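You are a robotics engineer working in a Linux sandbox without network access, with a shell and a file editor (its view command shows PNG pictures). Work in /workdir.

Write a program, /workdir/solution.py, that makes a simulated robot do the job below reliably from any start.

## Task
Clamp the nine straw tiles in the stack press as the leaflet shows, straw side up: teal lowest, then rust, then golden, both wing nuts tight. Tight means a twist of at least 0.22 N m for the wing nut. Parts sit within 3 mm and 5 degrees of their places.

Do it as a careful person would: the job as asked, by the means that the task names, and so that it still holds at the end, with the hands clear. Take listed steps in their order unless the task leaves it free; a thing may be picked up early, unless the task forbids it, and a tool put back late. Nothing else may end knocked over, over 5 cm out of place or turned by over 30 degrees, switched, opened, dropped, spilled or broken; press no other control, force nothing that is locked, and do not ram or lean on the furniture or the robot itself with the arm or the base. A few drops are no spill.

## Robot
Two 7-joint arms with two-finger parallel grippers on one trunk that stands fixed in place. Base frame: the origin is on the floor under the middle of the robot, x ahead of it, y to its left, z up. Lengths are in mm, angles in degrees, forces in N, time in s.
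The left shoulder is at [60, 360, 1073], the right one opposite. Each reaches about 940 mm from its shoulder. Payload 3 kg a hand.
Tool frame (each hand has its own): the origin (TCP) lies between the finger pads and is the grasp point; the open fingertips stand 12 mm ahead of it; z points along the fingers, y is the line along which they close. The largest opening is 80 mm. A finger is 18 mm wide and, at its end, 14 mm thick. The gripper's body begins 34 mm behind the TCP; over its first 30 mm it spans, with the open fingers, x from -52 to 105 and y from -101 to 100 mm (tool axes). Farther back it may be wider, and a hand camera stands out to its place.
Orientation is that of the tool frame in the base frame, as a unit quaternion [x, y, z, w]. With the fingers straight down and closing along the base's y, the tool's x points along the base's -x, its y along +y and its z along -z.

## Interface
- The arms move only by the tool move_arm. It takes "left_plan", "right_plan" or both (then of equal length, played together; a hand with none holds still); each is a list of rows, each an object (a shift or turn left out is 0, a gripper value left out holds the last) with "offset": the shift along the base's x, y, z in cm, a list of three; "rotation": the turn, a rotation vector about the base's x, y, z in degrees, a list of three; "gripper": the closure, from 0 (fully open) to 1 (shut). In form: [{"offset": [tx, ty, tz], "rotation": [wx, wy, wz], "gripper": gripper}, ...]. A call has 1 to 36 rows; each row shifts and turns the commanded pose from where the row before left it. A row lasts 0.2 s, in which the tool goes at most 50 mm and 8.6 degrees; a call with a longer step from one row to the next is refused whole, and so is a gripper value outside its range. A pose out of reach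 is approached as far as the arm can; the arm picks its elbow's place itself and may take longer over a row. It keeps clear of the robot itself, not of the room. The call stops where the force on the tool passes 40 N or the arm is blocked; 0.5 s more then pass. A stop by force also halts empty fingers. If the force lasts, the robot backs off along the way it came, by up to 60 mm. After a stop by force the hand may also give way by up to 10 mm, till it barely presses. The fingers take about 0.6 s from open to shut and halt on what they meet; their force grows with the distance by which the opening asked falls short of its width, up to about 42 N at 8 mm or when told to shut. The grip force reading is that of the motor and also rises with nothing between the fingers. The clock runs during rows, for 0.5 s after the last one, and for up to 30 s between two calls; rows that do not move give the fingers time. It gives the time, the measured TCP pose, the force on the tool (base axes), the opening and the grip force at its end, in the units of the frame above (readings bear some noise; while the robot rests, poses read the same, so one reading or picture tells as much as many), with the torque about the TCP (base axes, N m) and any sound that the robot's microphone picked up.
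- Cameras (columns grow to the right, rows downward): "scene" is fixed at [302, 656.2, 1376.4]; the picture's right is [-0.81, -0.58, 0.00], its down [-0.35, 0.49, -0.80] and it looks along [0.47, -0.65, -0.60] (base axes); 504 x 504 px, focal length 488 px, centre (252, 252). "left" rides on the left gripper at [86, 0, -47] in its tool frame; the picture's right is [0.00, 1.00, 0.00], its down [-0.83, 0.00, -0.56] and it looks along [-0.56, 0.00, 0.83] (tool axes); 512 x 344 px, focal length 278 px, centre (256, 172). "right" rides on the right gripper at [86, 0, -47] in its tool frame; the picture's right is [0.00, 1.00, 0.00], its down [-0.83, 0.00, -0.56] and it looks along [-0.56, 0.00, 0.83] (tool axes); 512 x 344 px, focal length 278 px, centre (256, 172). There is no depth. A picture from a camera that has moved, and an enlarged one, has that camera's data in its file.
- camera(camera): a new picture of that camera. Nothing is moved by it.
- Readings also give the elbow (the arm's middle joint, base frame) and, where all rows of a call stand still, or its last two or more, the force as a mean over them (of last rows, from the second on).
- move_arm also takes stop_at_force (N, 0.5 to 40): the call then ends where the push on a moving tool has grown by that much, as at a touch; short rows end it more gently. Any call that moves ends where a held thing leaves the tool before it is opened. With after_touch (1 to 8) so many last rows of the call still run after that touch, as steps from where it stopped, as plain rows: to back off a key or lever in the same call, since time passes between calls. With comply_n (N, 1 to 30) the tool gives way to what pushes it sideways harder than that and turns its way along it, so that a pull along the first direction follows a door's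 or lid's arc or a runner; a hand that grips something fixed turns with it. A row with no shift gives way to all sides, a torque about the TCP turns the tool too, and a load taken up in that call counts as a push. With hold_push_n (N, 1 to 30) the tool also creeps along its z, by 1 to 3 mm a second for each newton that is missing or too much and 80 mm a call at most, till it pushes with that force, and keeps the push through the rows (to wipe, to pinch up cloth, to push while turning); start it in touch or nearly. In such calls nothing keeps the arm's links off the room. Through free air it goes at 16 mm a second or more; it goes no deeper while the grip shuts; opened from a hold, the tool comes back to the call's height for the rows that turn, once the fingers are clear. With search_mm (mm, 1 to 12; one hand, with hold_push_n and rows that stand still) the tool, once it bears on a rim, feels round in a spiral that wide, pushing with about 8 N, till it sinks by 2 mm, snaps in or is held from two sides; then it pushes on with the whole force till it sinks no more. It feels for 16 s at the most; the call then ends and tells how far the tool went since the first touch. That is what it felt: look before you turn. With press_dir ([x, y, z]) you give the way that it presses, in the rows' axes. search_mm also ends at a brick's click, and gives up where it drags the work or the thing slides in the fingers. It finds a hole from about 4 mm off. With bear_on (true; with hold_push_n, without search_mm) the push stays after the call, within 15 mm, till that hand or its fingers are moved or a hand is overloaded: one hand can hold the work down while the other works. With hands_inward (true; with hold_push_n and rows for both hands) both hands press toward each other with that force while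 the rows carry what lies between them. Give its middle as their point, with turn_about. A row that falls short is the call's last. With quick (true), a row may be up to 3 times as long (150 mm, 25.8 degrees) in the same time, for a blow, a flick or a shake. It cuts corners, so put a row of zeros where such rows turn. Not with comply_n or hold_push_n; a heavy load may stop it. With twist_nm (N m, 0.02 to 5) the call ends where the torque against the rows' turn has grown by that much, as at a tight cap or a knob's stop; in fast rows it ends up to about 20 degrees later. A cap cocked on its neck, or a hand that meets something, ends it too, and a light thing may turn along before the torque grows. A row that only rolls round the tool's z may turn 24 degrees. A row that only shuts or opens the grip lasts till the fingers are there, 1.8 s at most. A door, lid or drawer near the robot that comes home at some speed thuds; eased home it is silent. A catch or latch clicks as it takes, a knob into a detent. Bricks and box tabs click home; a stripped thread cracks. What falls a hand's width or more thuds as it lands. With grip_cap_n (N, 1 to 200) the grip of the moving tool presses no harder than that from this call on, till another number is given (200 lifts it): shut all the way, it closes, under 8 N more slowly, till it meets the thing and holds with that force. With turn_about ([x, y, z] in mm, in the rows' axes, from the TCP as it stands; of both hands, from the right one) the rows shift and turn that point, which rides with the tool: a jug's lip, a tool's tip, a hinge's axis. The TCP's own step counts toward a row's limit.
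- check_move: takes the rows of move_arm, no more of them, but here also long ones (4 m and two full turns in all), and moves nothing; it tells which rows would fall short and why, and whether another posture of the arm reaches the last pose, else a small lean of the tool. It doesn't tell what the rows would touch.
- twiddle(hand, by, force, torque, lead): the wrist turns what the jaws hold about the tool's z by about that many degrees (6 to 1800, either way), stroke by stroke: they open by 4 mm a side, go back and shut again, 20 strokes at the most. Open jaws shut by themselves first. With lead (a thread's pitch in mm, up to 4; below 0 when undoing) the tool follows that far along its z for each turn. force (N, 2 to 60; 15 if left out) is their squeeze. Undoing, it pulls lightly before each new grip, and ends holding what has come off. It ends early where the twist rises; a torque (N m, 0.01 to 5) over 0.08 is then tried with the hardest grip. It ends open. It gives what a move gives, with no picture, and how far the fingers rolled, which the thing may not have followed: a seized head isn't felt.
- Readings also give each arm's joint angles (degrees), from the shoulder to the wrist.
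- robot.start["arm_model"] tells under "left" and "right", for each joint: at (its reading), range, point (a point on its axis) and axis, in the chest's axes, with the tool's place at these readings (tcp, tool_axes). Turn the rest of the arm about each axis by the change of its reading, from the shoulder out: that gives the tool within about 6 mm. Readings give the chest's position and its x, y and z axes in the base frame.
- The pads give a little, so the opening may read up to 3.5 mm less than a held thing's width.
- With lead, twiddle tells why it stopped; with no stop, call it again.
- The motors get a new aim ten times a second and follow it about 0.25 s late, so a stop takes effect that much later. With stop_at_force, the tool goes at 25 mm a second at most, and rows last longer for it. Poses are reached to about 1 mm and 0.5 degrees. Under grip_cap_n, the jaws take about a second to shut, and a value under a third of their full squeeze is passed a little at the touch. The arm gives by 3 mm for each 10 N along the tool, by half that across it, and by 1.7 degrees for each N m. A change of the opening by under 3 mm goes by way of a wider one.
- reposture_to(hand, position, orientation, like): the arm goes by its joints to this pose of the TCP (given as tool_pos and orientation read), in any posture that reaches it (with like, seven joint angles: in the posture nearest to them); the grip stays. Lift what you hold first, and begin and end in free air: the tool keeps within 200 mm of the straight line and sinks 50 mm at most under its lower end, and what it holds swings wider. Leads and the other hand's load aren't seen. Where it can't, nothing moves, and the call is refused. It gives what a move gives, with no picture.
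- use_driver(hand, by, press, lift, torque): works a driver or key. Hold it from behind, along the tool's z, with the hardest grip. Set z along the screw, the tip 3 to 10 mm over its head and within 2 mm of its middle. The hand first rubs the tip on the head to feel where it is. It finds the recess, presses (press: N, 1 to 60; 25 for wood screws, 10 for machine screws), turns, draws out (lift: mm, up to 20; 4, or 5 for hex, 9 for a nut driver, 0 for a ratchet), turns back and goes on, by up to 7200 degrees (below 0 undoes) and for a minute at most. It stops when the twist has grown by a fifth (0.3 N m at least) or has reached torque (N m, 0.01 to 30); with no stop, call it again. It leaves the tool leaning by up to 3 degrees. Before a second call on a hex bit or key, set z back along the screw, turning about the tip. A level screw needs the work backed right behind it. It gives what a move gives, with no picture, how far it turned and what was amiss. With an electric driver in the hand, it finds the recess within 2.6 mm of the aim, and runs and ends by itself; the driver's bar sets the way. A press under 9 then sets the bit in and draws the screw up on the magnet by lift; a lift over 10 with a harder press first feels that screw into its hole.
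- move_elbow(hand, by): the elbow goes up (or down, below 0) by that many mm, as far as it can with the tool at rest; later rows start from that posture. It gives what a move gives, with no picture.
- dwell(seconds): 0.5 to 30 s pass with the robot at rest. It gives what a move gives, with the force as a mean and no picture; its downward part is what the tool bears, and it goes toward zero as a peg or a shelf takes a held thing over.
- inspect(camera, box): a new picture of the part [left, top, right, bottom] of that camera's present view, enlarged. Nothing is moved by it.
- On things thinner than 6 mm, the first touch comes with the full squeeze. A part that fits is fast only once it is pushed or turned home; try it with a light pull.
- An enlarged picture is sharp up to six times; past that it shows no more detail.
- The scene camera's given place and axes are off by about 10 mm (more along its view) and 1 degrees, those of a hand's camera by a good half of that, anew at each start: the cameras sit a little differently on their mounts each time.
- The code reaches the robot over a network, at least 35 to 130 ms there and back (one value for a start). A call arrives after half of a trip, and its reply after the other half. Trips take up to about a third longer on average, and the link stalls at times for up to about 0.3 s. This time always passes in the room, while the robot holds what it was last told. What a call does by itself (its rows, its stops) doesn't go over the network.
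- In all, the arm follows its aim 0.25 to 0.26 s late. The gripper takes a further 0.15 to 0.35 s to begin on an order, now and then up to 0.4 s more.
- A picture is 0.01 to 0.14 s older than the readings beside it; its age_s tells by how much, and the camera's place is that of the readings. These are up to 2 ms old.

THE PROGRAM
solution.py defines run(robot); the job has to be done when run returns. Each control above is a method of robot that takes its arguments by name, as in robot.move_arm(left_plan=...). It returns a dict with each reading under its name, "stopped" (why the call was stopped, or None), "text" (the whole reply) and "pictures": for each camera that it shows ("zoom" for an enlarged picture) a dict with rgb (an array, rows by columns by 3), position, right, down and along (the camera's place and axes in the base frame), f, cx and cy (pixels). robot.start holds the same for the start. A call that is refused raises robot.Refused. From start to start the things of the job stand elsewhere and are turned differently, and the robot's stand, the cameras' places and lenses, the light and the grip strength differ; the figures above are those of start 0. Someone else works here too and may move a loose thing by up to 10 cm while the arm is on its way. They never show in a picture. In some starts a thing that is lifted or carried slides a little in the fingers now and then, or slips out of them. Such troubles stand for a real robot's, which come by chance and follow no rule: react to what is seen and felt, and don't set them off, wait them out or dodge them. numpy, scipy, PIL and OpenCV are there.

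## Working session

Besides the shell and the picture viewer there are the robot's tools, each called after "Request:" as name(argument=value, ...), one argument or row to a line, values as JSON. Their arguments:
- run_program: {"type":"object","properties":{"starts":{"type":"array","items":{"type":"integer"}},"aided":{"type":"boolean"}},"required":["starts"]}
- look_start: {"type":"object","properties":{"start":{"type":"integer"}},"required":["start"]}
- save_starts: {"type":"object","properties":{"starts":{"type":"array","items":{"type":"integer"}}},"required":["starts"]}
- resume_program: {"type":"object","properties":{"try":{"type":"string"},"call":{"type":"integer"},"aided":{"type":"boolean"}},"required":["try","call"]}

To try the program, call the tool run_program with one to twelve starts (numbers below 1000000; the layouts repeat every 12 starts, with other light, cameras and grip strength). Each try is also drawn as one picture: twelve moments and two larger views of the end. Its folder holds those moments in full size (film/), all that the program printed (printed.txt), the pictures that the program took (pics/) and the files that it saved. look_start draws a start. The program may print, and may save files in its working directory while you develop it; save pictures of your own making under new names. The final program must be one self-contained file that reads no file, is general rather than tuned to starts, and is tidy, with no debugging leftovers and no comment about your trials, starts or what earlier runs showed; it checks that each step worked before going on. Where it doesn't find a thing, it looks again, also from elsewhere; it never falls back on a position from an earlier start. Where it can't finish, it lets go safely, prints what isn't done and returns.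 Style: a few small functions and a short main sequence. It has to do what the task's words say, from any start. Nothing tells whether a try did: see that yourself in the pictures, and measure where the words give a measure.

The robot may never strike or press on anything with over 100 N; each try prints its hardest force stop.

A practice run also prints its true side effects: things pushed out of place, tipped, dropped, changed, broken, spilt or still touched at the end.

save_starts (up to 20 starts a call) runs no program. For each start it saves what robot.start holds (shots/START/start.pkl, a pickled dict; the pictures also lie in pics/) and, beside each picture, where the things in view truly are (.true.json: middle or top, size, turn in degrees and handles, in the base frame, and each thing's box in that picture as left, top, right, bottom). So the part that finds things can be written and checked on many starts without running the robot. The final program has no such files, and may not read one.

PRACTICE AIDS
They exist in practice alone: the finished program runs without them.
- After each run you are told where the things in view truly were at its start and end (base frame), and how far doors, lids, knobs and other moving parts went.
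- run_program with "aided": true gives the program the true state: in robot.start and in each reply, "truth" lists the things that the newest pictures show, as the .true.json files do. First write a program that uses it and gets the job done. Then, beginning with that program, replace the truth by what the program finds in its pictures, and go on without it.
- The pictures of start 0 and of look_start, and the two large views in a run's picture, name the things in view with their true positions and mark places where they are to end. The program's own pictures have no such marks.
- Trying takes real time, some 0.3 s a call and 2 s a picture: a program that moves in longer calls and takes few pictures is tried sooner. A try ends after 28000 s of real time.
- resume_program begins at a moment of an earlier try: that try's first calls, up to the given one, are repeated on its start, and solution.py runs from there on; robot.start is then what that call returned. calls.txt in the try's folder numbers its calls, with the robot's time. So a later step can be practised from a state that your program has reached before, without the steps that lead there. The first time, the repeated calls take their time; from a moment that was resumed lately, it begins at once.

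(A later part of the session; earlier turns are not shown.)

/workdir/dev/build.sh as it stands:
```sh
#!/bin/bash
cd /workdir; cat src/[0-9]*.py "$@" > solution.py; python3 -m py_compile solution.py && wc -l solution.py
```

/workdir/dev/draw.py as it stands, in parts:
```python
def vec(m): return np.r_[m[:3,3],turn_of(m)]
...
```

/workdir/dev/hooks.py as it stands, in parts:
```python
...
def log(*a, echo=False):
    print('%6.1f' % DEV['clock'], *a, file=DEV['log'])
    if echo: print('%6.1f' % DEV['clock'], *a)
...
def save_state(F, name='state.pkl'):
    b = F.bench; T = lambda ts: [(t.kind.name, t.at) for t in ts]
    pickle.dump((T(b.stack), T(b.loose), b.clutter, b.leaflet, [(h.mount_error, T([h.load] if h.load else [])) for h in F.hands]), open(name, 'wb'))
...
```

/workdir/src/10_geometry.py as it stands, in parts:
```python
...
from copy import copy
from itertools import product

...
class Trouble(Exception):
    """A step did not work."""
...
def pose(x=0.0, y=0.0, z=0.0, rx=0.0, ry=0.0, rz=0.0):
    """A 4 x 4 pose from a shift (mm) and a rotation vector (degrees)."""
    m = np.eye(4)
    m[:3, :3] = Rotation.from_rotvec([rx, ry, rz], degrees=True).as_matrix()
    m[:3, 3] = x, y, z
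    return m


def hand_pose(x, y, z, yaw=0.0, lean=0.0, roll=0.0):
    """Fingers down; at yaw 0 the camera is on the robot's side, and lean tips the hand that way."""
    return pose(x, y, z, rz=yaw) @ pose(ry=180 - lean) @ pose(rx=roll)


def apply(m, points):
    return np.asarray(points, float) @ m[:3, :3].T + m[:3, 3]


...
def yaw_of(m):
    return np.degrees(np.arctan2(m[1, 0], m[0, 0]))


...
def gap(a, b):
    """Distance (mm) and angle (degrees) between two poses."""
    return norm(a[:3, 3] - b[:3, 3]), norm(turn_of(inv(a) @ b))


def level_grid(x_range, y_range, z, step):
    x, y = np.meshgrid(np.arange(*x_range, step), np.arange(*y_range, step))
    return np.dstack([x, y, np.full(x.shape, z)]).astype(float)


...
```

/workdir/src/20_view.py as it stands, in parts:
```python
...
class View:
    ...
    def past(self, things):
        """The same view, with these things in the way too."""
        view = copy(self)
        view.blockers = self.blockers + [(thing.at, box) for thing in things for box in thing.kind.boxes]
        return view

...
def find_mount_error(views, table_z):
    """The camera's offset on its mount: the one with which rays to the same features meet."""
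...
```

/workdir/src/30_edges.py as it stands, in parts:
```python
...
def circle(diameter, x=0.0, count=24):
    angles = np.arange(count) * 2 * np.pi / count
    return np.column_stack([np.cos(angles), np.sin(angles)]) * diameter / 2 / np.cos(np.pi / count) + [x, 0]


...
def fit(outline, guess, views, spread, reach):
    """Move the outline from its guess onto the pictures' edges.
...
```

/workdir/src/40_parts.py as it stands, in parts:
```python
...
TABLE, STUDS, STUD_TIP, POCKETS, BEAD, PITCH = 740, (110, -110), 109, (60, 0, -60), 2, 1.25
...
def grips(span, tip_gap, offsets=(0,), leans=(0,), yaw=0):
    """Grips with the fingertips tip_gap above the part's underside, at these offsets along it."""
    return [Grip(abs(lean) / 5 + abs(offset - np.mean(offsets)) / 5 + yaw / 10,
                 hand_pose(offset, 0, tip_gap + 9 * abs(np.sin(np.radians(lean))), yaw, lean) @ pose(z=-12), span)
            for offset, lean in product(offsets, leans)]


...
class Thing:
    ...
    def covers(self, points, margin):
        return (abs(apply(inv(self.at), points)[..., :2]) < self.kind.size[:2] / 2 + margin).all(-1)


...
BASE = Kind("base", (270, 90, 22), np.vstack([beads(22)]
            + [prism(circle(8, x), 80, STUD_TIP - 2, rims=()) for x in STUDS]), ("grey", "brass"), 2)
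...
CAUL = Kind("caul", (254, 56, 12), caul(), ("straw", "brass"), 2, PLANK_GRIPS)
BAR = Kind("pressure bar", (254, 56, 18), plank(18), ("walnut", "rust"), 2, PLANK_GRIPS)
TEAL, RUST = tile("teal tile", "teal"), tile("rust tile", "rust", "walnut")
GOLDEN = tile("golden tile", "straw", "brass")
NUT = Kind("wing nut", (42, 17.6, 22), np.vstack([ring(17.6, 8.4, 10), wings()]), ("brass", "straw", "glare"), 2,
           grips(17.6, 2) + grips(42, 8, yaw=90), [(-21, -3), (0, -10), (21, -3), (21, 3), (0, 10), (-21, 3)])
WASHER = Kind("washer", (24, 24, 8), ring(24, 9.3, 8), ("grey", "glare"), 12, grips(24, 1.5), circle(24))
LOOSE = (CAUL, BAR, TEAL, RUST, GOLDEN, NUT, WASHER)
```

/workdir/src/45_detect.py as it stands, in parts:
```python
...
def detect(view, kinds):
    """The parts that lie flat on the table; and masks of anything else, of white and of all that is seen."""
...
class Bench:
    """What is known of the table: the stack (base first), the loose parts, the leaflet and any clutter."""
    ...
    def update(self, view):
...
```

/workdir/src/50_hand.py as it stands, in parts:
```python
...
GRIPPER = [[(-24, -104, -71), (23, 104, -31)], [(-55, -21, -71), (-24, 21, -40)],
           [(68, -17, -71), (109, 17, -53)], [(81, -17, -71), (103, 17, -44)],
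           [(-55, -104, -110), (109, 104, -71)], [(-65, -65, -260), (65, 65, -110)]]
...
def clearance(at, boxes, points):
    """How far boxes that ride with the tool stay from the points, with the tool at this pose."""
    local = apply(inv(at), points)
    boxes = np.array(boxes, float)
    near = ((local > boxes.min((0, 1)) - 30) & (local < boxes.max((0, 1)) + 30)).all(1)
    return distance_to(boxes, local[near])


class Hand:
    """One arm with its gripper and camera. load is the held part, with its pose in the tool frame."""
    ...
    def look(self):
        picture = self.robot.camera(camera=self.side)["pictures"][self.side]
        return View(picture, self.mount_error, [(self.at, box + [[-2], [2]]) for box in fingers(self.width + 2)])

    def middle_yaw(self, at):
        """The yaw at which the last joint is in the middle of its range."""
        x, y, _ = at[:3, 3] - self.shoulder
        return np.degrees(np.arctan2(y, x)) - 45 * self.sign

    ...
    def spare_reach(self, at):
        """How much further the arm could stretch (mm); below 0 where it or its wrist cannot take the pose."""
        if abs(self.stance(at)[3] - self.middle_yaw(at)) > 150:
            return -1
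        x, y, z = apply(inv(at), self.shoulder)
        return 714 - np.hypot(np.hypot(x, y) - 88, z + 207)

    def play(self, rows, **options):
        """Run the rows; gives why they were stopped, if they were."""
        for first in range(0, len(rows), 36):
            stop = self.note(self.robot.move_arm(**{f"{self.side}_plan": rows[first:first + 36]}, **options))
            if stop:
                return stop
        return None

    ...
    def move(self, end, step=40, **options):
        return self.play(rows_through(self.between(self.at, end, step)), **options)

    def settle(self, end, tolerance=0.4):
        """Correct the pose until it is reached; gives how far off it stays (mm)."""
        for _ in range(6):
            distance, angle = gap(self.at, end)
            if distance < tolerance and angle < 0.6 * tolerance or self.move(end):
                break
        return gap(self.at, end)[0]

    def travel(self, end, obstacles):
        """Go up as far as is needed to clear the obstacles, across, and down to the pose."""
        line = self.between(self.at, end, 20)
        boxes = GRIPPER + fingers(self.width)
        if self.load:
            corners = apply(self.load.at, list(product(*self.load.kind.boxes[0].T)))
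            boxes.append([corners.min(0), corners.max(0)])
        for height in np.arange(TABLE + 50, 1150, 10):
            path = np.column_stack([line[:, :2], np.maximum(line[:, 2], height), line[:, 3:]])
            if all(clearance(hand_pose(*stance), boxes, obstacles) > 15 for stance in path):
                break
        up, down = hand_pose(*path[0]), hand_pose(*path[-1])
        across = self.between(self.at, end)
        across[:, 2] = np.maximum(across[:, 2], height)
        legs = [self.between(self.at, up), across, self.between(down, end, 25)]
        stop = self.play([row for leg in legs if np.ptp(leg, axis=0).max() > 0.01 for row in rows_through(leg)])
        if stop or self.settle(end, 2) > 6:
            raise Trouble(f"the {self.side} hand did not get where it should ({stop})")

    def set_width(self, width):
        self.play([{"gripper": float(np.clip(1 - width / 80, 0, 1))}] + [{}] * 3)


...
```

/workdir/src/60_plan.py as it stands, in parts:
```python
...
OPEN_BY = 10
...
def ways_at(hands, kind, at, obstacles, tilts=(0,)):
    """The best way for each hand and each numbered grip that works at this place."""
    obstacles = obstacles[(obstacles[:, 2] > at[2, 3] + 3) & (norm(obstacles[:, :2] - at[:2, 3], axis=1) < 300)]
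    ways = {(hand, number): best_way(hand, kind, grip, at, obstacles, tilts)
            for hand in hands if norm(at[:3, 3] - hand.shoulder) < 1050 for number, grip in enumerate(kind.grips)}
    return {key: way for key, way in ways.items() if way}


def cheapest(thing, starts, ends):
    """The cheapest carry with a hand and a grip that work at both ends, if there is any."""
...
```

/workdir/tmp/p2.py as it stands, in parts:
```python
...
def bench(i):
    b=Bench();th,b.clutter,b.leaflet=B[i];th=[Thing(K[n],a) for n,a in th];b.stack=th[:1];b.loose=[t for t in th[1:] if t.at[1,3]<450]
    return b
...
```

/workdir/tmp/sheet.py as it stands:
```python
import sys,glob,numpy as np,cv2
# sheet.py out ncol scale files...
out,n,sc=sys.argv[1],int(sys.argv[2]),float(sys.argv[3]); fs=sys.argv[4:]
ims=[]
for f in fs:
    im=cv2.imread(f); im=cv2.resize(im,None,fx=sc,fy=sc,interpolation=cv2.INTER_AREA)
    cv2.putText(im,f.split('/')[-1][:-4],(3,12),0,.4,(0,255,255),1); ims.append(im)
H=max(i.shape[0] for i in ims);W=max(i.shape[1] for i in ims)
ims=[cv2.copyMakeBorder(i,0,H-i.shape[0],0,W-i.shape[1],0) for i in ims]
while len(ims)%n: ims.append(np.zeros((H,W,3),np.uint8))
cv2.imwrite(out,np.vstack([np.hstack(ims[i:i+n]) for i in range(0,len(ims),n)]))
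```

```bash
cd /workdir
python3 - <<'EOF'
s=open('src/50_hand.py').read()
a=s.index('    def settle(');b=s.index('    def travel(')
s=s[:a]+'''    def settle(self, end, tolerance=0.6):
        """Go to the pose and trim it, as finely as the joints' steps allow; gives how far off it stays (mm)."""
        for _ in range(6):
            distance, angle = gap(self.at, end)
            if angle > 0.5 or distance > 20:
                stop = self.move(end)
            elif norm((end - self.at)[:3, 3] * [1, 1, 0.6]) > tolerance:
                stop = self.play([{"offset": ((end - self.at)[:3, 3] / 10).tolist()}, {}, {}])
            else:
                break
            if stop:
                break
        return gap(self.at, end)[0]

    def bear_down(self, force, path=(), rest=3):
        """Press down lightly while following a level path (mm, from where the hand is)."""
        steps = np.diff([(0, 0), *path], axis=0) / 10
        rows = [{}] * rest + [{"offset": [x, y, 0]} for x, y in steps.tolist()] + [{}] * 2
        return self.play(rows, hold_push_n=force, press_dir=[0, 0, -1])

'''+s[b:]
open('src/50_hand.py','w').write(s)
s=open('src/40_parts.py').read()
s=s.replace('grips(17.6, 2) +','grips(17.6, 3) +')
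open('src/40_parts.py','w').write(s)
EOF
cat >> src/60_plan.py <<'EOF'


def lies_free(thing, obstacles, margin):
    return not thing.covers(obstacles, margin).any()


def free_spots(bench, thing, near):
    """Poses on the open table in front, square to the press, the nearest first."""
    obstacles, yaw = bench.obstacles(thing), yaw_of(bench.stack[0].at)
    places = level_grid((600, 800), (-420, 421), TABLE, 30).reshape(-1, 3)
    for place in sorted(places, key=lambda place: norm(place - near)):
        if lies_free(Thing(thing.kind, pose(*place, rz=yaw)), obstacles, 25):
            yield pose(*place, rz=yaw)


def plan_carry(bench, hands, thing, ends):
    """A carry straight to the press; else to a spot from where there is one; else None."""
    obstacles = bench.obstacles(thing)
    starts = ways_at(hands, thing.kind, thing.at, obstacles)
    carry = cheapest(thing, starts, ends)
    if starts and not carry:
        for spot in islice(free_spots(bench, thing, thing.at[:3, 3]), 60):
            there = ways_at(hands, thing.kind, spot, obstacles)
            if cheapest(thing, there, ends) and (relay := cheapest(thing, starts, there)):
                return relay._replace(cost=relay.cost + 100)
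    return carry


def plan_drag(bench, hands, thing):
    """For a part that cannot be gripped where it lies: (hand, tool's pose on the part, shift to a better place)."""
    obstacles = bench.obstacles(thing)
    top = apply(thing.at, [0, 0, thing.kind.size[2]])
    hand = min(hands, key=lambda hand: norm(top - hand.shoulder))
    homeward = hand.middle_yaw(thing.at) + 45 * hand.sign - 180 * hand.sign
    tools = [hand_pose(*top, homeward, -lean) @ pose(x=9, z=-12) for lean in range(10, 46, 5)]
    tools = [tool for tool in tools if hand.spare_reach(tool) > 4 and clearance(tool, GRIPPER, obstacles) > 2]
    shifts = [(length + abs(turn) / 2, pose(*apply(pose(rz=homeward + turn), [length, 0, 0])))
              for length in range(30, 151, 15) for turn in range(-90, 91, 15)]
    for _, shift in sorted(shifts, key=lambda entry: entry[0]) if tools else ():
        path = [Thing(thing.kind, pose(*share * shift[:3, 3]) @ thing.at) for share in np.linspace(0.2, 1, 5)]
        if all(lies_free(step, obstacles, 4) for step in path) and hand.spare_reach(shift @ tools[0]) > 4:
            if ways_at([hand], thing.kind, pose(*-0.2 * shift[:3, 3]) @ path[-1].at, obstacles):
                return hand, tools[0], shift[:2, 3]
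    raise Trouble(f"the {thing.kind.name} lies where it cannot be gripped")
EOF
sed -i 's/from itertools import product/from itertools import islice, product/' src/10_geometry.py
cat > src/70_actions.py <<'EOF'


# ---------------------------------------------------------------- the work

HOVER = 45
STIR = [*circle(2.4, count=8), *circle(3.8, count=8), (0, 0)]


class Fitter:
    """The two hands at work on the bench."""

    def __init__(self, robot):
        self.bench = Bench()
        self.left, self.right = self.hands = Hand(robot, "left"), Hand(robot, "right")

    def park(self, hand):
        home = hand_pose(500, 400 * hand.sign, 1030)
        if gap(hand.at, home)[0] > 20:
            hand.travel(home, self.bench.obstacles())

    def go(self, hand, end):
        """Take the hand to this pose, with the other one out of its way."""
        self.park(self.right if hand is self.left else self.left)
        hand.travel(end, self.bench.obstacles())

    def calibrate(self, hand):
        """Find how the hand's camera sits on its mount, from pictures of the press taken from all round."""
        views, s = [], hand.sign
        hand.set_width(80)
        for stance in [(640, 60 * s, 1030), (650, 40 * s, 900, 0, 20), (720, 30 * s, 930, 70 * s, -15),
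                       (710, 70 * s, 930, 0, -10, 15 * s), (740, 90 * s, 910, -90 * s, 10),
                       (760, 90 * s, 920, -130 * s, -20)]:
            self.go(hand, hand_pose(*stance))
            views.append(hand.look())
        hand.mount_error, matches = find_mount_error(views, TABLE)
        for view in views:
            view.camera = view.stated @ hand.mount_error
        bases = detect(views[0], [BASE])[0]
        if matches < 60 or not bases:
            raise Trouble("the press was not found")
        at, _ = fit(BASE.outline, bases[0].at, views, (3, 3, 4, 0.05, 0.05, 1), 5)
        self.bench.stack = [Thing(BASE, pose(*at[:3, 3], rz=yaw_of(at) % 180))]
        self.bench.update(views[0])

    def survey(self, x, y):
        hand = self.left if y > 0 else self.right
        hand.set_width(80)
        self.go(hand, hand_pose(x, y, 1080))
        self.bench.update(hand.look())

    def find(self, kind):
        """The loose parts of a kind; where none is known, they are looked for."""
        side = 1 if kind.size[0] > 100 else -1
        for x, y in [(590, 280 * side), (590, 20 * side), (590, -280 * side), (700, 380 * side), (680, 150 * side)]:
            if not any(thing.kind is kind for thing in self.bench.loose):
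                self.survey(x, y)
        found = [thing for thing in self.bench.loose if thing.kind is kind]
        if not found:
            raise Trouble(f"no {kind.name} was found")
        return found

    def refit(self, view, thing, spread, reach):
        """Where the view shows a thing that is about at its known place, and how well."""
        others = [other for other in self.bench.stack + self.bench.loose if other is not thing]
        return fit(thing.kind.outline, thing.at, [view.past(others)], spread, reach)

    def look_closely(self, hand, thing):
        """Measure a loose part from close by; it counts as loose no longer."""
        thing.at, share = self.refit(hand.look(), thing, (5, 5, 3, 0.1, 0.1, 200 / thing.kind.size[0]), 7)
        self.bench.loose.remove(thing)
        if share < 0.6:
            raise Trouble(f"the {thing.kind.name} is not where it was")

    def drag(self, thing):
        """Draw a part over the table with the fingertips."""
        hand, tool, shift = plan_drag(self.bench, self.hands, thing)
        hand.set_width(10)
        self.go(hand, pose(z=10) @ tool)
        hand.bear_down(8, np.linspace((0, 0), shift, 25), rest=8)
        hand.move(pose(z=HOVER) @ hand.at)
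        self.bench.loose.remove(thing)
        self.survey(590, 280 * hand.sign)

    def take(self, carry):
        hand, grip, thing = carry.hand, carry.grip, carry.thing
        hand.set_width(grip.span + OPEN_BY)
        self.go(hand, pose(z=HOVER) @ carry.start @ grip.tool)
        thing.at = carry.start
        self.look_closely(hand, thing)
        tool = thing.at @ grip.tool
        hand.settle(pose(z=thing.kind.size[2] + 4) @ tool, 1)
        if hand.move(tool, 5, stop_at_force=5):
            raise Trouble("the fingers met something")
        hand.settle(tool, 0.8)
        hand.set_width(0)
        if not -4.5 < hand.width - grip.span < 2:
            raise Trouble(f"the {thing.kind.name} was missed")
        aside = (inv(tool) @ hand.at)[:3, 3]
        hand.load = Thing(thing.kind, inv(grip.tool @ pose(x=aside[0], z=aside[2])))
        hand.move(pose(z=HOVER) @ hand.at, 15)

    def check_load(self, hand, view):
        """Measure how the part sits in the fingers; gives it as a thing in the room."""
        load = hand.load
        at, share = fit(load.kind.outline, hand.at @ load.at, [view.past(self.bench.stack)],
                        (3, 0.5, 3, 0.2, 0.3, 0.3), 5)
        if hand.width < 10 or share < 0.5:
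            raise Trouble(f"the {load.kind.name} is lost")
        load.at = inv(hand.at) @ at
        return Thing(load.kind, at)

    def release(self, hand):
        hand.set_width(hand.width + OPEN_BY)
        thing, hand.load = Thing(hand.load.kind, hand.at @ hand.load.at), None
        hand.move(pose(z=HOVER) @ hand.at, 15)
        return thing

    def set_down(self, hand, at):
        self.go(hand, pose(z=8) @ at @ inv(hand.load.at))
        hand.bear_down(2, rest=6)
        thing = self.release(hand)
        self.bench.loose.append(Thing(thing.kind, pose(*thing.at[:2, 3], TABLE, rz=yaw_of(thing.at))))

    def measure_stack(self, view):
        """Move the known stack onto the picture of its top board."""
        board = [thing for thing in self.bench.stack if thing.kind.size[0] > 100][-1]
        at, share = self.refit(view, board, (3, 3, 3, 0.05, 0.05, 0.7), 5)
        if share < 0.4:
            raise Trouble("the press is not where it was")
        change = at @ inv(board.at)
        for thing in self.bench.stack:
            thing.at = change @ thing.at

    def put(self, hand, end):
        """Lower the held part into its place on the press."""
        kind, base = hand.load.kind, self.bench.stack[0]
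        place = inv(base.at) @ end
        entry = BEAD + 3 if kind.turns == 4 else STUD_TIP + 4 - place[2, 3]
        self.go(hand, pose(z=max(HOVER, entry + 10)) @ end @ inv(hand.load.at))
        view = hand.look()
        held = self.check_load(hand, view)
        if kind.size[0] < 100:
            self.measure_stack(view.past([held]))
        tool = base.at @ place @ inv(hand.load.at)
        hand.settle(pose(z=entry) @ tool)
        if kind.turns == 4:
            hand.bear_down(4, STIR)
        else:
            hand.move(pose(z=-2) @ tool, 2.5, stop_at_force=6)
        short = hand.at[2, 3] - tool[2, 3]
        log('short', kind.name, round(short, 1), hand.force, echo=True)
        if short > 2.5:
            raise Trouble(f"the {kind.name} does not go down")

    def install(self, kind, x, z):
        for _ in range(4):
            goal = self.bench.stack[0].at @ pose(x, 0, z)
            ends = ways_at(self.hands, kind, goal, self.bench.obstacles(), (0, -3, 3, -6, 6) if kind.turns == 4 else (0,))
            costs = {key: way.cost + kind.grips[key[1]].cost for key, way in ends.items()}
            ends = {key: way for key, way in ends.items() if costs[key] < min(costs.values()) + 10}
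            things = self.find(kind)
            carries = list(filter(None, (plan_carry(self.bench, self.hands, thing, ends) for thing in things)))
            if not carries:
                self.drag(things[0])
                continue
            carry = min(carries, key=lambda carry: carry.cost)
            log('carry', kind.name, x, carry.hand.side, round(carry.cost), carry.hand.stance(carry.start @ carry.grip.tool), carry.hand.stance(carry.end @ carry.grip.tool), echo=True)
            self.take(carry)
            if carry.cost > 100:
                self.set_down(carry.hand, carry.end)
                continue
            self.put(carry.hand, carry.end)
            self.release(carry.hand)
            thing = Thing(kind, self.bench.stack[0].at @ pose(x, 0, z))
            self.bench.stack.append(thing)
            view = carry.hand.look()
            at, share = self.refit(view, thing, (3, 3, 2, 2, 2, 4), 5)
            log('placed', vec(inv(thing.at) @ at), round(share, 2), echo=True)
            return
        raise Trouble(f"the {kind.name} is not in its place")
EOF
cat > dev/e7.py <<'EOF'

def run(robot):
    F = Fitter(robot); b = F.bench
    try:
        for h in F.hands:
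            F.calibrate(h); F.survey(590, 280 * h.sign)
        log([sum(t.kind is k for t in b.loose) for k in LOOSE], echo=True)
        z = 22
        for kind, xs in [(TEAL, POCKETS), (CAUL, [0]), (RUST, POCKETS), (CAUL, [0]), (GOLDEN, POCKETS), (BAR, [0]), (WASHER, STUDS)]:
            for x in xs:
                save_state(F, 'state_%d_%d.pkl' % (z, x)); log('STEP', z, x)
                F.install(kind, x, z)
            z += kind.size[2]
        save_state(F)
    except Trouble as t:
        log('TROUBLE', t, echo=True)
EOF
dev/build.sh dev/hooks.py dev/e7.py
```

```text
893 solution.py
```

Request:
run_program(
  starts=[0,6,7],
)

```text
start 0: the program ran to its end; ended at 366 s after 173 calls; force stops 0; side effects: stack caul2 is still touched; picture: runs/010_start0/film.png
truly, at the start (base frame, mm): iron press base middle [776.0, -7.0, 795.0], turned -92.0 degrees; teal straw tile middle [756.0, -310.0, 745.0], turned -94.0 degrees; teal straw tile middle [618.0, -102.0, 745.0], turned -59.0 degrees; teal straw tile middle [880.0, -401.0, 745.0], turned -113.0 degrees; beaded caul middle [589.0, 235.0, 747.0], turned -92.0 degrees; rust straw tile middle [663.0, -387.0, 745.0], turned -67.0 degrees; rust straw tile middle [662.0, -229.0, 745.0], turned -114.0 degrees; rust straw tile middle [875.0, -321.0, 745.0], turned -51.0 degrees; beaded caul middle [731.0, 317.0, 747.0], turned -97.0 degrees; golden straw tile middle [846.0, -239.0, 745.0], turned -94.0 degrees; golden straw tile middle [748.0, -222.0, 745.0], turned -117.0 degrees; golden straw tile middle [749.0, -404.0, 745.0], turned -103.0 degrees; dark pressure bar middle [833.0, 302.0, 749.0], turned -91.0 degrees; thick washer middle [609.0, 70.0, 744.0], turned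 -81.0 degrees; thick washer middle [655.0, 54.0, 744.0], turned -91.0 degrees; wing nut middle [627.0, 3.0, 751.0], turned -104.0 degrees
truly, at the end (base frame, mm): iron press base middle [776.0, -7.0, 795.0], turned -92.0 degrees; teal straw tile middle [777.0, -8.0, 767.0], turned -92.0 degrees; teal straw tile middle [779.0, 52.0, 767.0], turned -2.0 degrees; teal straw tile middle [775.0, -68.0, 767.0], turned 178.0 degrees; beaded caul middle [777.0, -8.0, 779.0], turned -92.0 degrees; rust straw tile middle [778.0, -9.0, 789.0], turned -2.0 degrees; rust straw tile middle [780.0, 51.0, 789.0], turned -92.0 degrees; rust straw tile middle [775.0, -69.0, 789.0], turned -2.0 degrees; beaded caul middle [779.0, -9.0, 857.0], turned -92.0 degrees; golden straw tile middle [846.0, -239.0, 745.0], turned -94.0 degrees; golden straw tile middle [748.0, -222.0, 745.0], turned -117.0 degrees; golden straw tile middle [749.0, -404.0, 745.0], turned -103.0 degrees; dark pressure bar middle [833.0, 302.0, 749.0], turned -91.0 degrees; thick washer middle [609.0, 70.0, 744.0], turned -81.0 degrees; thick washer middle [655.0, 54.0, 744.0], turned -91.0 degrees; wing nut middle [627.0, 3.0, 751.0], turned -104.0 degrees
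  83.3 [2, 1, 3, 3, 3, 2, 2]
  83.3 carry teal tile 60 right 16 [ 609.6 -106.   757.7   31.    25.    -0. ] [778.3  43.2 780.9  87.6  25.   -0. ]
 120.4 short teal tile 0.1 [-1.5  0.8  4.5]
 124.4 placed [-0.8 -0.5 -0.1  0.3 -0.2  0.6] 0.95
 124.4 carry teal tile 0 right 26 [ 756.5 -299.5  755.4   86.6    0.     0. ] [776.    3.3 779.8  87.6  -0.    3. ]
 157.8 short teal tile -0.4 [ 0.3 -0.5  3.5]
 161.3 placed [-0.4  0.2 -0.8  0.3 -1.   0.2] 0.99
 161.3 carry teal tile -60 right 23 [ 891.1 -405.8  757.3  157.2  -15.     0. ] [773.6 -78.3 780.5  87.6 -15.   -0. ]
 195.3 short teal tile -1.6 [-0.5 -0.6  4.4]
 199.3 placed [-0.4  0.1 -0.5  0.3 -0.2  0. ] 0.95
 199.3 carry caul 0 right 9 [586.2 176.6 753.   88.1  -0.    0. ] [774.1 -66.4 787.4  87.7  -0.   -0. ]
 230.6 short caul -0.4 [-1.   0.1 -0.4]
 234.2 placed [-0.7 -0.6  0.3 -0.  -0.   0.1] 0.96
 234.2 carry rust tile 60 right 14 [ 657.7 -237.1  758.1   66.    25.     0. ] [778.6  43.4 803.5  87.7  25.   -0. ]
 262.9 short rust tile -0.2 [-0.5  0.5  4.1]
 266.9 placed [-1.7 -1.  -0.3  0.3  0.1  0.3] 0.94
 266.9 carry rust tile 0 right 20 [ 675.6 -381.6  756.3   23.     5.     0. ] [777.2   6.9 801.4  87.8   5.   -0. ]
 298.8 short rust tile -1.0 [0.9 2.3 3.4]
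 302.6 placed [-1.6 -0.8  1.2 -0.4  1.1 -0.2] 0.75
 302.6 carry rust tile -60 right 12 [ 877.4 -320.   757.3   38.    15.     0. ] [775.  -66.  802.6  87.8  15.   -0. ]
 330.4 short rust tile -0.3 [-2.1  0.4  3.9]
 333.8 placed [-1.4 -1.   0.6  0.4  0.2  0.3] 0.86
 333.8 carry caul 0 left 9 [738.  376.7 753.  -97.3   0.   -0. ] [779.4  52.1 809.2 -92.2   0.    0. ]
 366.2 short caul 53.2 [ 0.   0.6 -0.5]
 366.2 TROUBLE the caul does not go down

start 6: the program ran to its end; ended at 320 s after 145 calls; force stops 0; side effects: none; picture: runs/010_start6/film.png
truly, at the start (base frame, mm): iron press base middle [773.0, -26.0, 795.0], turned -78.0 degrees; teal straw tile middle [757.0, -309.0, 745.0], turned -105.0 degrees; teal straw tile middle [625.0, -189.0, 745.0], turned -109.0 degrees; teal straw tile middle [840.0, -424.0, 745.0], turned -99.0 degrees; beaded caul middle [652.0, 267.0, 747.0], turned -83.0 degrees; rust straw tile middle [654.0, -389.0, 745.0], turned -87.0 degrees; rust straw tile middle [743.0, -227.0, 745.0], turned -73.0 degrees; rust straw tile middle [870.0, -322.0, 745.0], turned -100.0 degrees; beaded caul middle [762.0, 279.0, 747.0], turned -85.0 degrees; golden straw tile middle [828.0, -227.0, 745.0], turned -74.0 degrees; golden straw tile middle [652.0, -303.0, 745.0], turned -105.0 degrees; golden straw tile middle [753.0, -431.0, 745.0], turned -57.0 degrees; dark pressure bar middle [879.0, 322.0, 749.0], turned -88.0 degrees; thick washer middle [668.0, 107.0, 744.0], turned -88.0 degrees; thick washer middle [670.0, 19.0, 744.0], turned -71.0 degrees; wing nut middle [622.0, -2.0, 751.0], turned -70.0 degrees
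truly, at the end (base frame, mm): iron press base middle [773.0, -26.0, 795.0], turned -78.0 degrees; teal straw tile middle [761.0, 33.0, 767.0], turned -78.0 degrees; beaded caul middle [773.0, -26.0, 779.0], turned -78.0 degrees; rust straw tile middle [774.0, -26.0, 789.0], turned -168.0 degrees; rust straw tile middle [761.0, 32.0, 789.0], turned 12.0 degrees; rust straw tile middle [871.0, -321.0, 745.0], turned -100.0 degrees; beaded caul middle [762.0, 279.0, 747.0], turned -85.0 degrees; golden straw tile middle [828.0, -227.0, 745.0], turned -74.0 degrees; golden straw tile middle [652.0, -303.0, 745.0], turned -105.0 degrees; golden straw tile middle [753.0, -431.0, 745.0], turned -57.0 degrees; dark pressure bar middle [879.0, 322.0, 749.0], turned -88.0 degrees; thick washer middle [668.0, 107.0, 744.0], turned -88.0 degrees; thick washer middle [670.0, 19.0, 744.0], turned -71.0 degrees; wing nut middle [622.0, -2.0, 751.0], turned -70.0 degrees; wing nut middle [623.0, -80.0, 751.0], turned -90.0 degrees; stack press leaflet middle [1018.0, -99.0, 873.0], turned -91.0 degrees
  81.6 [2, 1, 3, 3, 3, 2, 2]
  81.6 carry teal tile 60 right 13 [ 624.1 -192.5  757.7   71.    20.     0. ] [760.7  29.  780.3 101.9  20.   -0. ]
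 115.1 short teal tile 0.0 [2.2 1.8 4. ]
 119.0 placed [-2.4  1.   0.3 -0.2  0.2 -0.5] 0.97
 119.0 carry teal tile 0 right 12 [ 757.1 -306.9  756.7   75.2  -10.     0. ] [772.9 -27.  779.4 -78.1 -10.   -0. ]
 154.7 short teal tile 0.6 [-0.5 -0.2  3.9]
 158.8 placed [ 0.1  0.6  0.9 -0.1 -0.5  0.1] 0.95
 158.8 carry teal tile -60 right 14 [ 827.2 -421.8  756.7  -10.6   10.     0. ] [782.4 -72.9 778.1 -78.3  10.   -0. ]
 192.9 short teal tile -1.5 [-1.4 -3.   4.8]
 196.8 placed [ 3.1  1.1  1.4 -0.4 -0.2  0.2] 0.95
 196.8 carry caul 0 left 9 [644.1 326.6 752.6 -83.3   0.    0. ] [760.4  33.2 786.5 -78.2   0.    0. ]
 228.1 short caul -1.3 [ 0.1 -0.6 -1.4]
 231.6 placed [ 0.9  1.  -1.8 -0.2 -0.1 -0.4] 0.97
 231.6 carry rust tile 60 right 13 [ 739.6 -227.4  757.9   16.8   20.    -0. ] [761.2  29.2 802.3 101.8  20.   -0. ]
 265.9 short rust tile -0.5 [ 0.5 -0.6  4. ]
 269.6 placed [-1.3 -0.4 -0.8 -0.2 -0.2 -0.6] 0.83
 269.6 carry rust tile 0 right 11 [ 654.7 -388.9  756.3    2.8   -5.     0. ] [772.2 -25.7 800.5 -78.4  -5.    0. ]
 297.9 short rust tile -1.0 [ 0.2 -1.1  4.2]
 301.6 placed [2.6 0.6 4.1 0.1 1.1 0.3] 0.83
 301.6 carry rust tile -60 right 11 [ 867.6 -322.1  757.   -10.6   10.    -0. ] [785.  -87.8 800.9 101.4  10.   -0. ]
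 319.7 TROUBLE the right hand did not get where it should (stopped in row 8 (right hand): the held thing left the tool; the commanded pose is now the measured one)

start 7: the program ran to its end; ended at 164 s after 69 calls; force stops 0; side effects: none; picture: runs/010_start7/film.png
truly, at the start (base frame, mm): iron press base middle [754.0, -15.0, 795.0], turned -95.0 degrees; teal straw tile middle [752.0, -296.0, 745.0], turned -98.0 degrees; teal straw tile middle [673.0, -217.0, 745.0], turned -82.0 degrees; teal straw tile middle [925.0, -363.0, 745.0], turned -113.0 degrees; beaded caul middle [651.0, 301.0, 747.0], turned -84.0 degrees; rust straw tile middle [666.0, -392.0, 745.0], turned -69.0 degrees; rust straw tile middle [746.0, -204.0, 745.0], turned -79.0 degrees; rust straw tile middle [829.0, -348.0, 745.0], turned -108.0 degrees; beaded caul middle [744.0, 343.0, 747.0], turned -92.0 degrees; golden straw tile middle [826.0, -251.0, 745.0], turned -87.0 degrees; golden straw tile middle [593.0, -218.0, 745.0], turned -94.0 degrees; golden straw tile middle [737.0, -390.0, 745.0], turned -89.0 degrees; dark pressure bar middle [909.0, 298.0, 749.0], turned -75.0 degrees; thick washer middle [604.0, 67.0, 744.0], turned -100.0 degrees; thick washer middle [652.0, 26.0, 744.0], turned -84.0 degrees; wing nut middle [638.0, -40.0, 751.0], turned -99.0 degrees
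truly, at the end (base frame, mm): iron press base middle [754.0, -15.0, 795.0], turned -95.0 degrees; teal straw tile middle [759.0, 44.0, 767.0], turned -95.0 degrees; teal straw tile middle [754.0, -16.0, 767.0], turned -5.0 degrees; teal straw tile middle [925.0, -363.0, 745.0], turned -113.0 degrees; beaded caul middle [651.0, 301.0, 747.0], turned -84.0 degrees; rust straw tile middle [666.0, -392.0, 745.0], turned -69.0 degrees; beaded caul middle [744.0, 343.0, 747.0], turned -92.0 degrees; golden straw tile middle [593.0, -218.0, 745.0], turned -94.0 degrees; dark pressure bar middle [909.0, 298.0, 749.0], turned -75.0 degrees; thick washer middle [604.0, 67.0, 744.0], turned -100.0 degrees; thick washer middle [652.0, 26.0, 744.0], turned -84.0 degrees; wing nut middle [638.0, -40.0, 751.0], turned -99.0 degrees; wing nut middle [597.0, -100.0, 751.0], turned -69.0 degrees; stack press leaflet middle [1025.0, -81.0, 873.0], turned -104.0 degrees; crank wheel middle [670.0, 560.0, 760.0], turned -90.0 degrees; thumb screw middle [770.0, 550.0, 766.0], turned 180.0 degrees
  84.8 [2, 1, 3, 3, 3, 2, 2]
  84.8 carry teal tile 60 right 12 [ 751.1 -300.1  757.6   82.4   20.    -0. ] [758.7  40.2 779.8  85.2  20.   -0. ]
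 121.5 short teal tile 0.1 [-0.1  2.1  3.5]
 125.1 placed [-1.4 -0.4 -0.   0.3  0.2  0.3] 0.98
 125.1 carry teal tile 0 right 12 [ 687.1 -215.   755.2    8.5   -0.     0. ] [755.5   0.4 777.8  85.2  -0.    0. ]
 159.2 short teal tile -0.3 [-0.1 -0.1  4.5]
 163.7 placed [-0.4  0.1 -0.4 -0.4 -0.6 -0.2] 0.99
 163.7 TROUBLE the teal tile lies where it cannot be gripped
```

```bash
cd /workdir; grep fit runs/010_start6/dev.txt | grep -v calib | cut -c1-150 | sed 's/  */ /g'; tail -8 runs/010_start6/dev.txt | cut -c1-220
```

```text
 96.0 fit 3 look_closely.refit change [0.48, -0.11, -0.38, 0.0, -0.0, 0.32] share 0.95 at [ 625.7 -188.2 739.5 -0. 0. 71.3]
 107.6 fit 4 check_load. change [1.71, 0.12, 0.75, 0.02, 0.14, -0.05] share 0.93 at [759.4 35.1 807.5 0.3 0.4 102.1]
 107.6 fit 5 measure_stack.refit change [0.66, -0.34, 0.13, -0.0, -0.0, 0.02] share 0.98 at [772.4 -24.9 740.6 0. -0. 101.9]
 119.0 fit 6 install.refit change [-2.38, 1.01, 0.34, -0.24, 0.22, -0.49] share 0.97 at [759.5 31.2 762.9 -0.4 -0.1 101.4]
 130.9 fit 7 look_closely.refit change [0.29, -0.41, -0.55, 0.0, -0.01, -0.33] share 0.98 at [ 757. -308.7 739.2 0. -0. 74.8]
 145.8 fit 8 check_load. change [-0.26, -0.26, 0.19, 0.04, 0.02, -0.01] share 0.92 at [771.8 -25.4 806.3 0.1 0. -77.9]
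 145.8 fit 9 measure_stack.refit change [-1.1, -0.01, -1.32, 0.0, 0.0, -0.23] share 1.00 at [772.7 -26. 739.2 0. -0. 101.7]
 158.8 fit 10 install.refit change [0.07, 0.58, 0.86, -0.09, -0.49, 0.11] share 0.95 at [772.1 -26.1 762.1 0.4 -0.4 101.8]
 168.4 fit 11 look_closely.refit change [0.55, 0.01, 0.06, 0.0, 0.0, 1.43] share 0.82 at [ 839.6 -424.1 739.9 -0. 0. -9.2]
 183.1 fit 12 check_load. change [2.38, -0.49, -0.88, -0.05, 0.16, 0.02] share 1.00 at [783.9 -87.4 805.4 0.1 -0. -78.5]
 183.1 fit 13 measure_stack.refit change [0.44, -0.02, 1.23, 0.0, 0.02, 0.05] share 0.98 at [772.6 -25.6 740.5 -0. 0. 101.8]
 196.8 fit 14 install.refit change [3.05, 1.06, 1.39, -0.41, -0.25, 0.21] share 0.95 at [783.2 -81.5 763.9 -0.1 -0.5 102. ]
 205.6 fit 15 look_closely.refit change [0.29, 0.16, 0.29, 0.0, -0.01, -0.11] share 0.96 at [651.3 266.8 738.9 -0. -0. -83.4]
 217.8 fit 16 check_load. change [-0.19, -0.22, 0.15, 0.04, -0.23, 0.18] share 1.00 at [773.5 -26.6 864.1 -0.4 -0.5 -78.1]
 231.6 fit 17 install.refit change [0.86, 1.0, -1.83, -0.23, -0.07, -0.39] share 0.97 at [771.4 -24.9 770.6 -0.1 -0.2 101.4]
 245.5 fit 18 look_closely.refit change [-0.22, -0.19, 0.11, 0.0, 0.03, -0.41] share 0.97 at [ 743.3 -226.4 740.1 0. 0. 16.3]
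 258.1 fit 19 check_load. change [1.69, 0.05, -0.08, 0.1, -0.06, 0.06] share 0.90 at [758.6 35.8 829.4 0.2 -0.4 101.8]
 258.1 fit 20 measure_stack.refit change [1.0, 0.42, -0.21, 0.0, 0.0, -0.16] share 0.93 at [772. -24.7 772.3 -0. 0. 101.6]
 269.6 fit 21 install.refit change [-1.33, -0.45, -0.78, -0.24, -0.19, -0.59] share 0.83 at [760.6 32.9 783.5 -0. -0.3 101. ]
 279.3 fit 22 look_closely.refit change [-0.07, -0.11, 0.43, 0.01, -0.01, 0.11] share 0.99 at [ 653.6 -389.1 740.5 0. -0. 2.9]
 290.5 fit 23 check_load. change [1.43, -0.22, -1.3, 0.06, 0.19, -0.1] share 0.96 at [771.8 -26.8 827.7 0.1 0. -78.7]
 290.5 fit 24 measure_stack.refit change [-2.33, -0.28, -0.29, 0.0, 0.01, -0.19] share 0.94 at [772.7 -26.9 772. -0. 0. 101.4]
 301.6 fit 25 install.refit change [2.64, 0.63, 4.06, 0.07, 1.06, 0.29] share 0.83 at [771.6 -24.4 788. -0.9 0.8 101.7]
 311.1 fit 26 look_closely.refit change [-0.37, 0.19, 0.31, 0.0, 0.0, 0.3] share 0.89 at [ 869.3 -322.3 740.4 0. -0. -10.3]
 311.1 r take.go 20  [ 867.9 -323.2  800.5  -10.8   10.1   -0. ] w 57.6 F [ 0.2  0.1 -0.1] M [0.0, -0.01, -0.05] 
 311.1   fit 26 look_closely.refit change [-0.37, 0.19, 0.31, 0.0, 0.0, 0.3] share 0.89 at [ 869.3 -322.3  740.4    0.    -0.   -10.3]
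 312.5 r take.settle 3  [ 867.5 -321.7  772.2  -10.3   10.1    0. ] w 57.6 F [ 0.2 -0.2 -0.9] M [0.02, -0.02, 0.0] 
 314.0 r take.move 5 {'stop_at_force': 5} [ 867.2 -322.2  757.2  -10.3   10.1    0. ] w 57.6 F [ 0.1  0.1 -0.5] M [-0.01, 0.01, 0.05] 
 315.8 r set_width. 4  [ 867.2 -322.2  757.1  -10.3   10.1    0. ] w 46.9 F [0.1 0.1 0. ] M [-0.02, 0.0, 0.01] 
 317.5 r take.move 6  [ 866.8 -321.5  801.9  -10.3   10.1    0. ] w 46.9 F [-0.1  0.1 -0.1] M [-0.01, -0.02, 0.02] 
 319.7 r put.go 25  [ 862.4 -308.1  889.9   -4.1    9.9   -0.3] w 0.0 F [-0.9  0.8  0.1] M [0.0, -0.05, 0.02] stopped in row 8 (right hand): the held thing left the tool; the commanded pose is now the measured one
 319.7 TROUBLE the right hand did not get where it should (stopped in row 8 (right hand): the held thing left the tool; the commanded pose is now the measured one)
```

```bash
cd /workdir; python3 tmp/sheet.py tmp/s.png 3 0.62 runs/010_start6/fit0{04,06,12,13,14,16,17,23,25}.jpg
```

```text
(no output)
```

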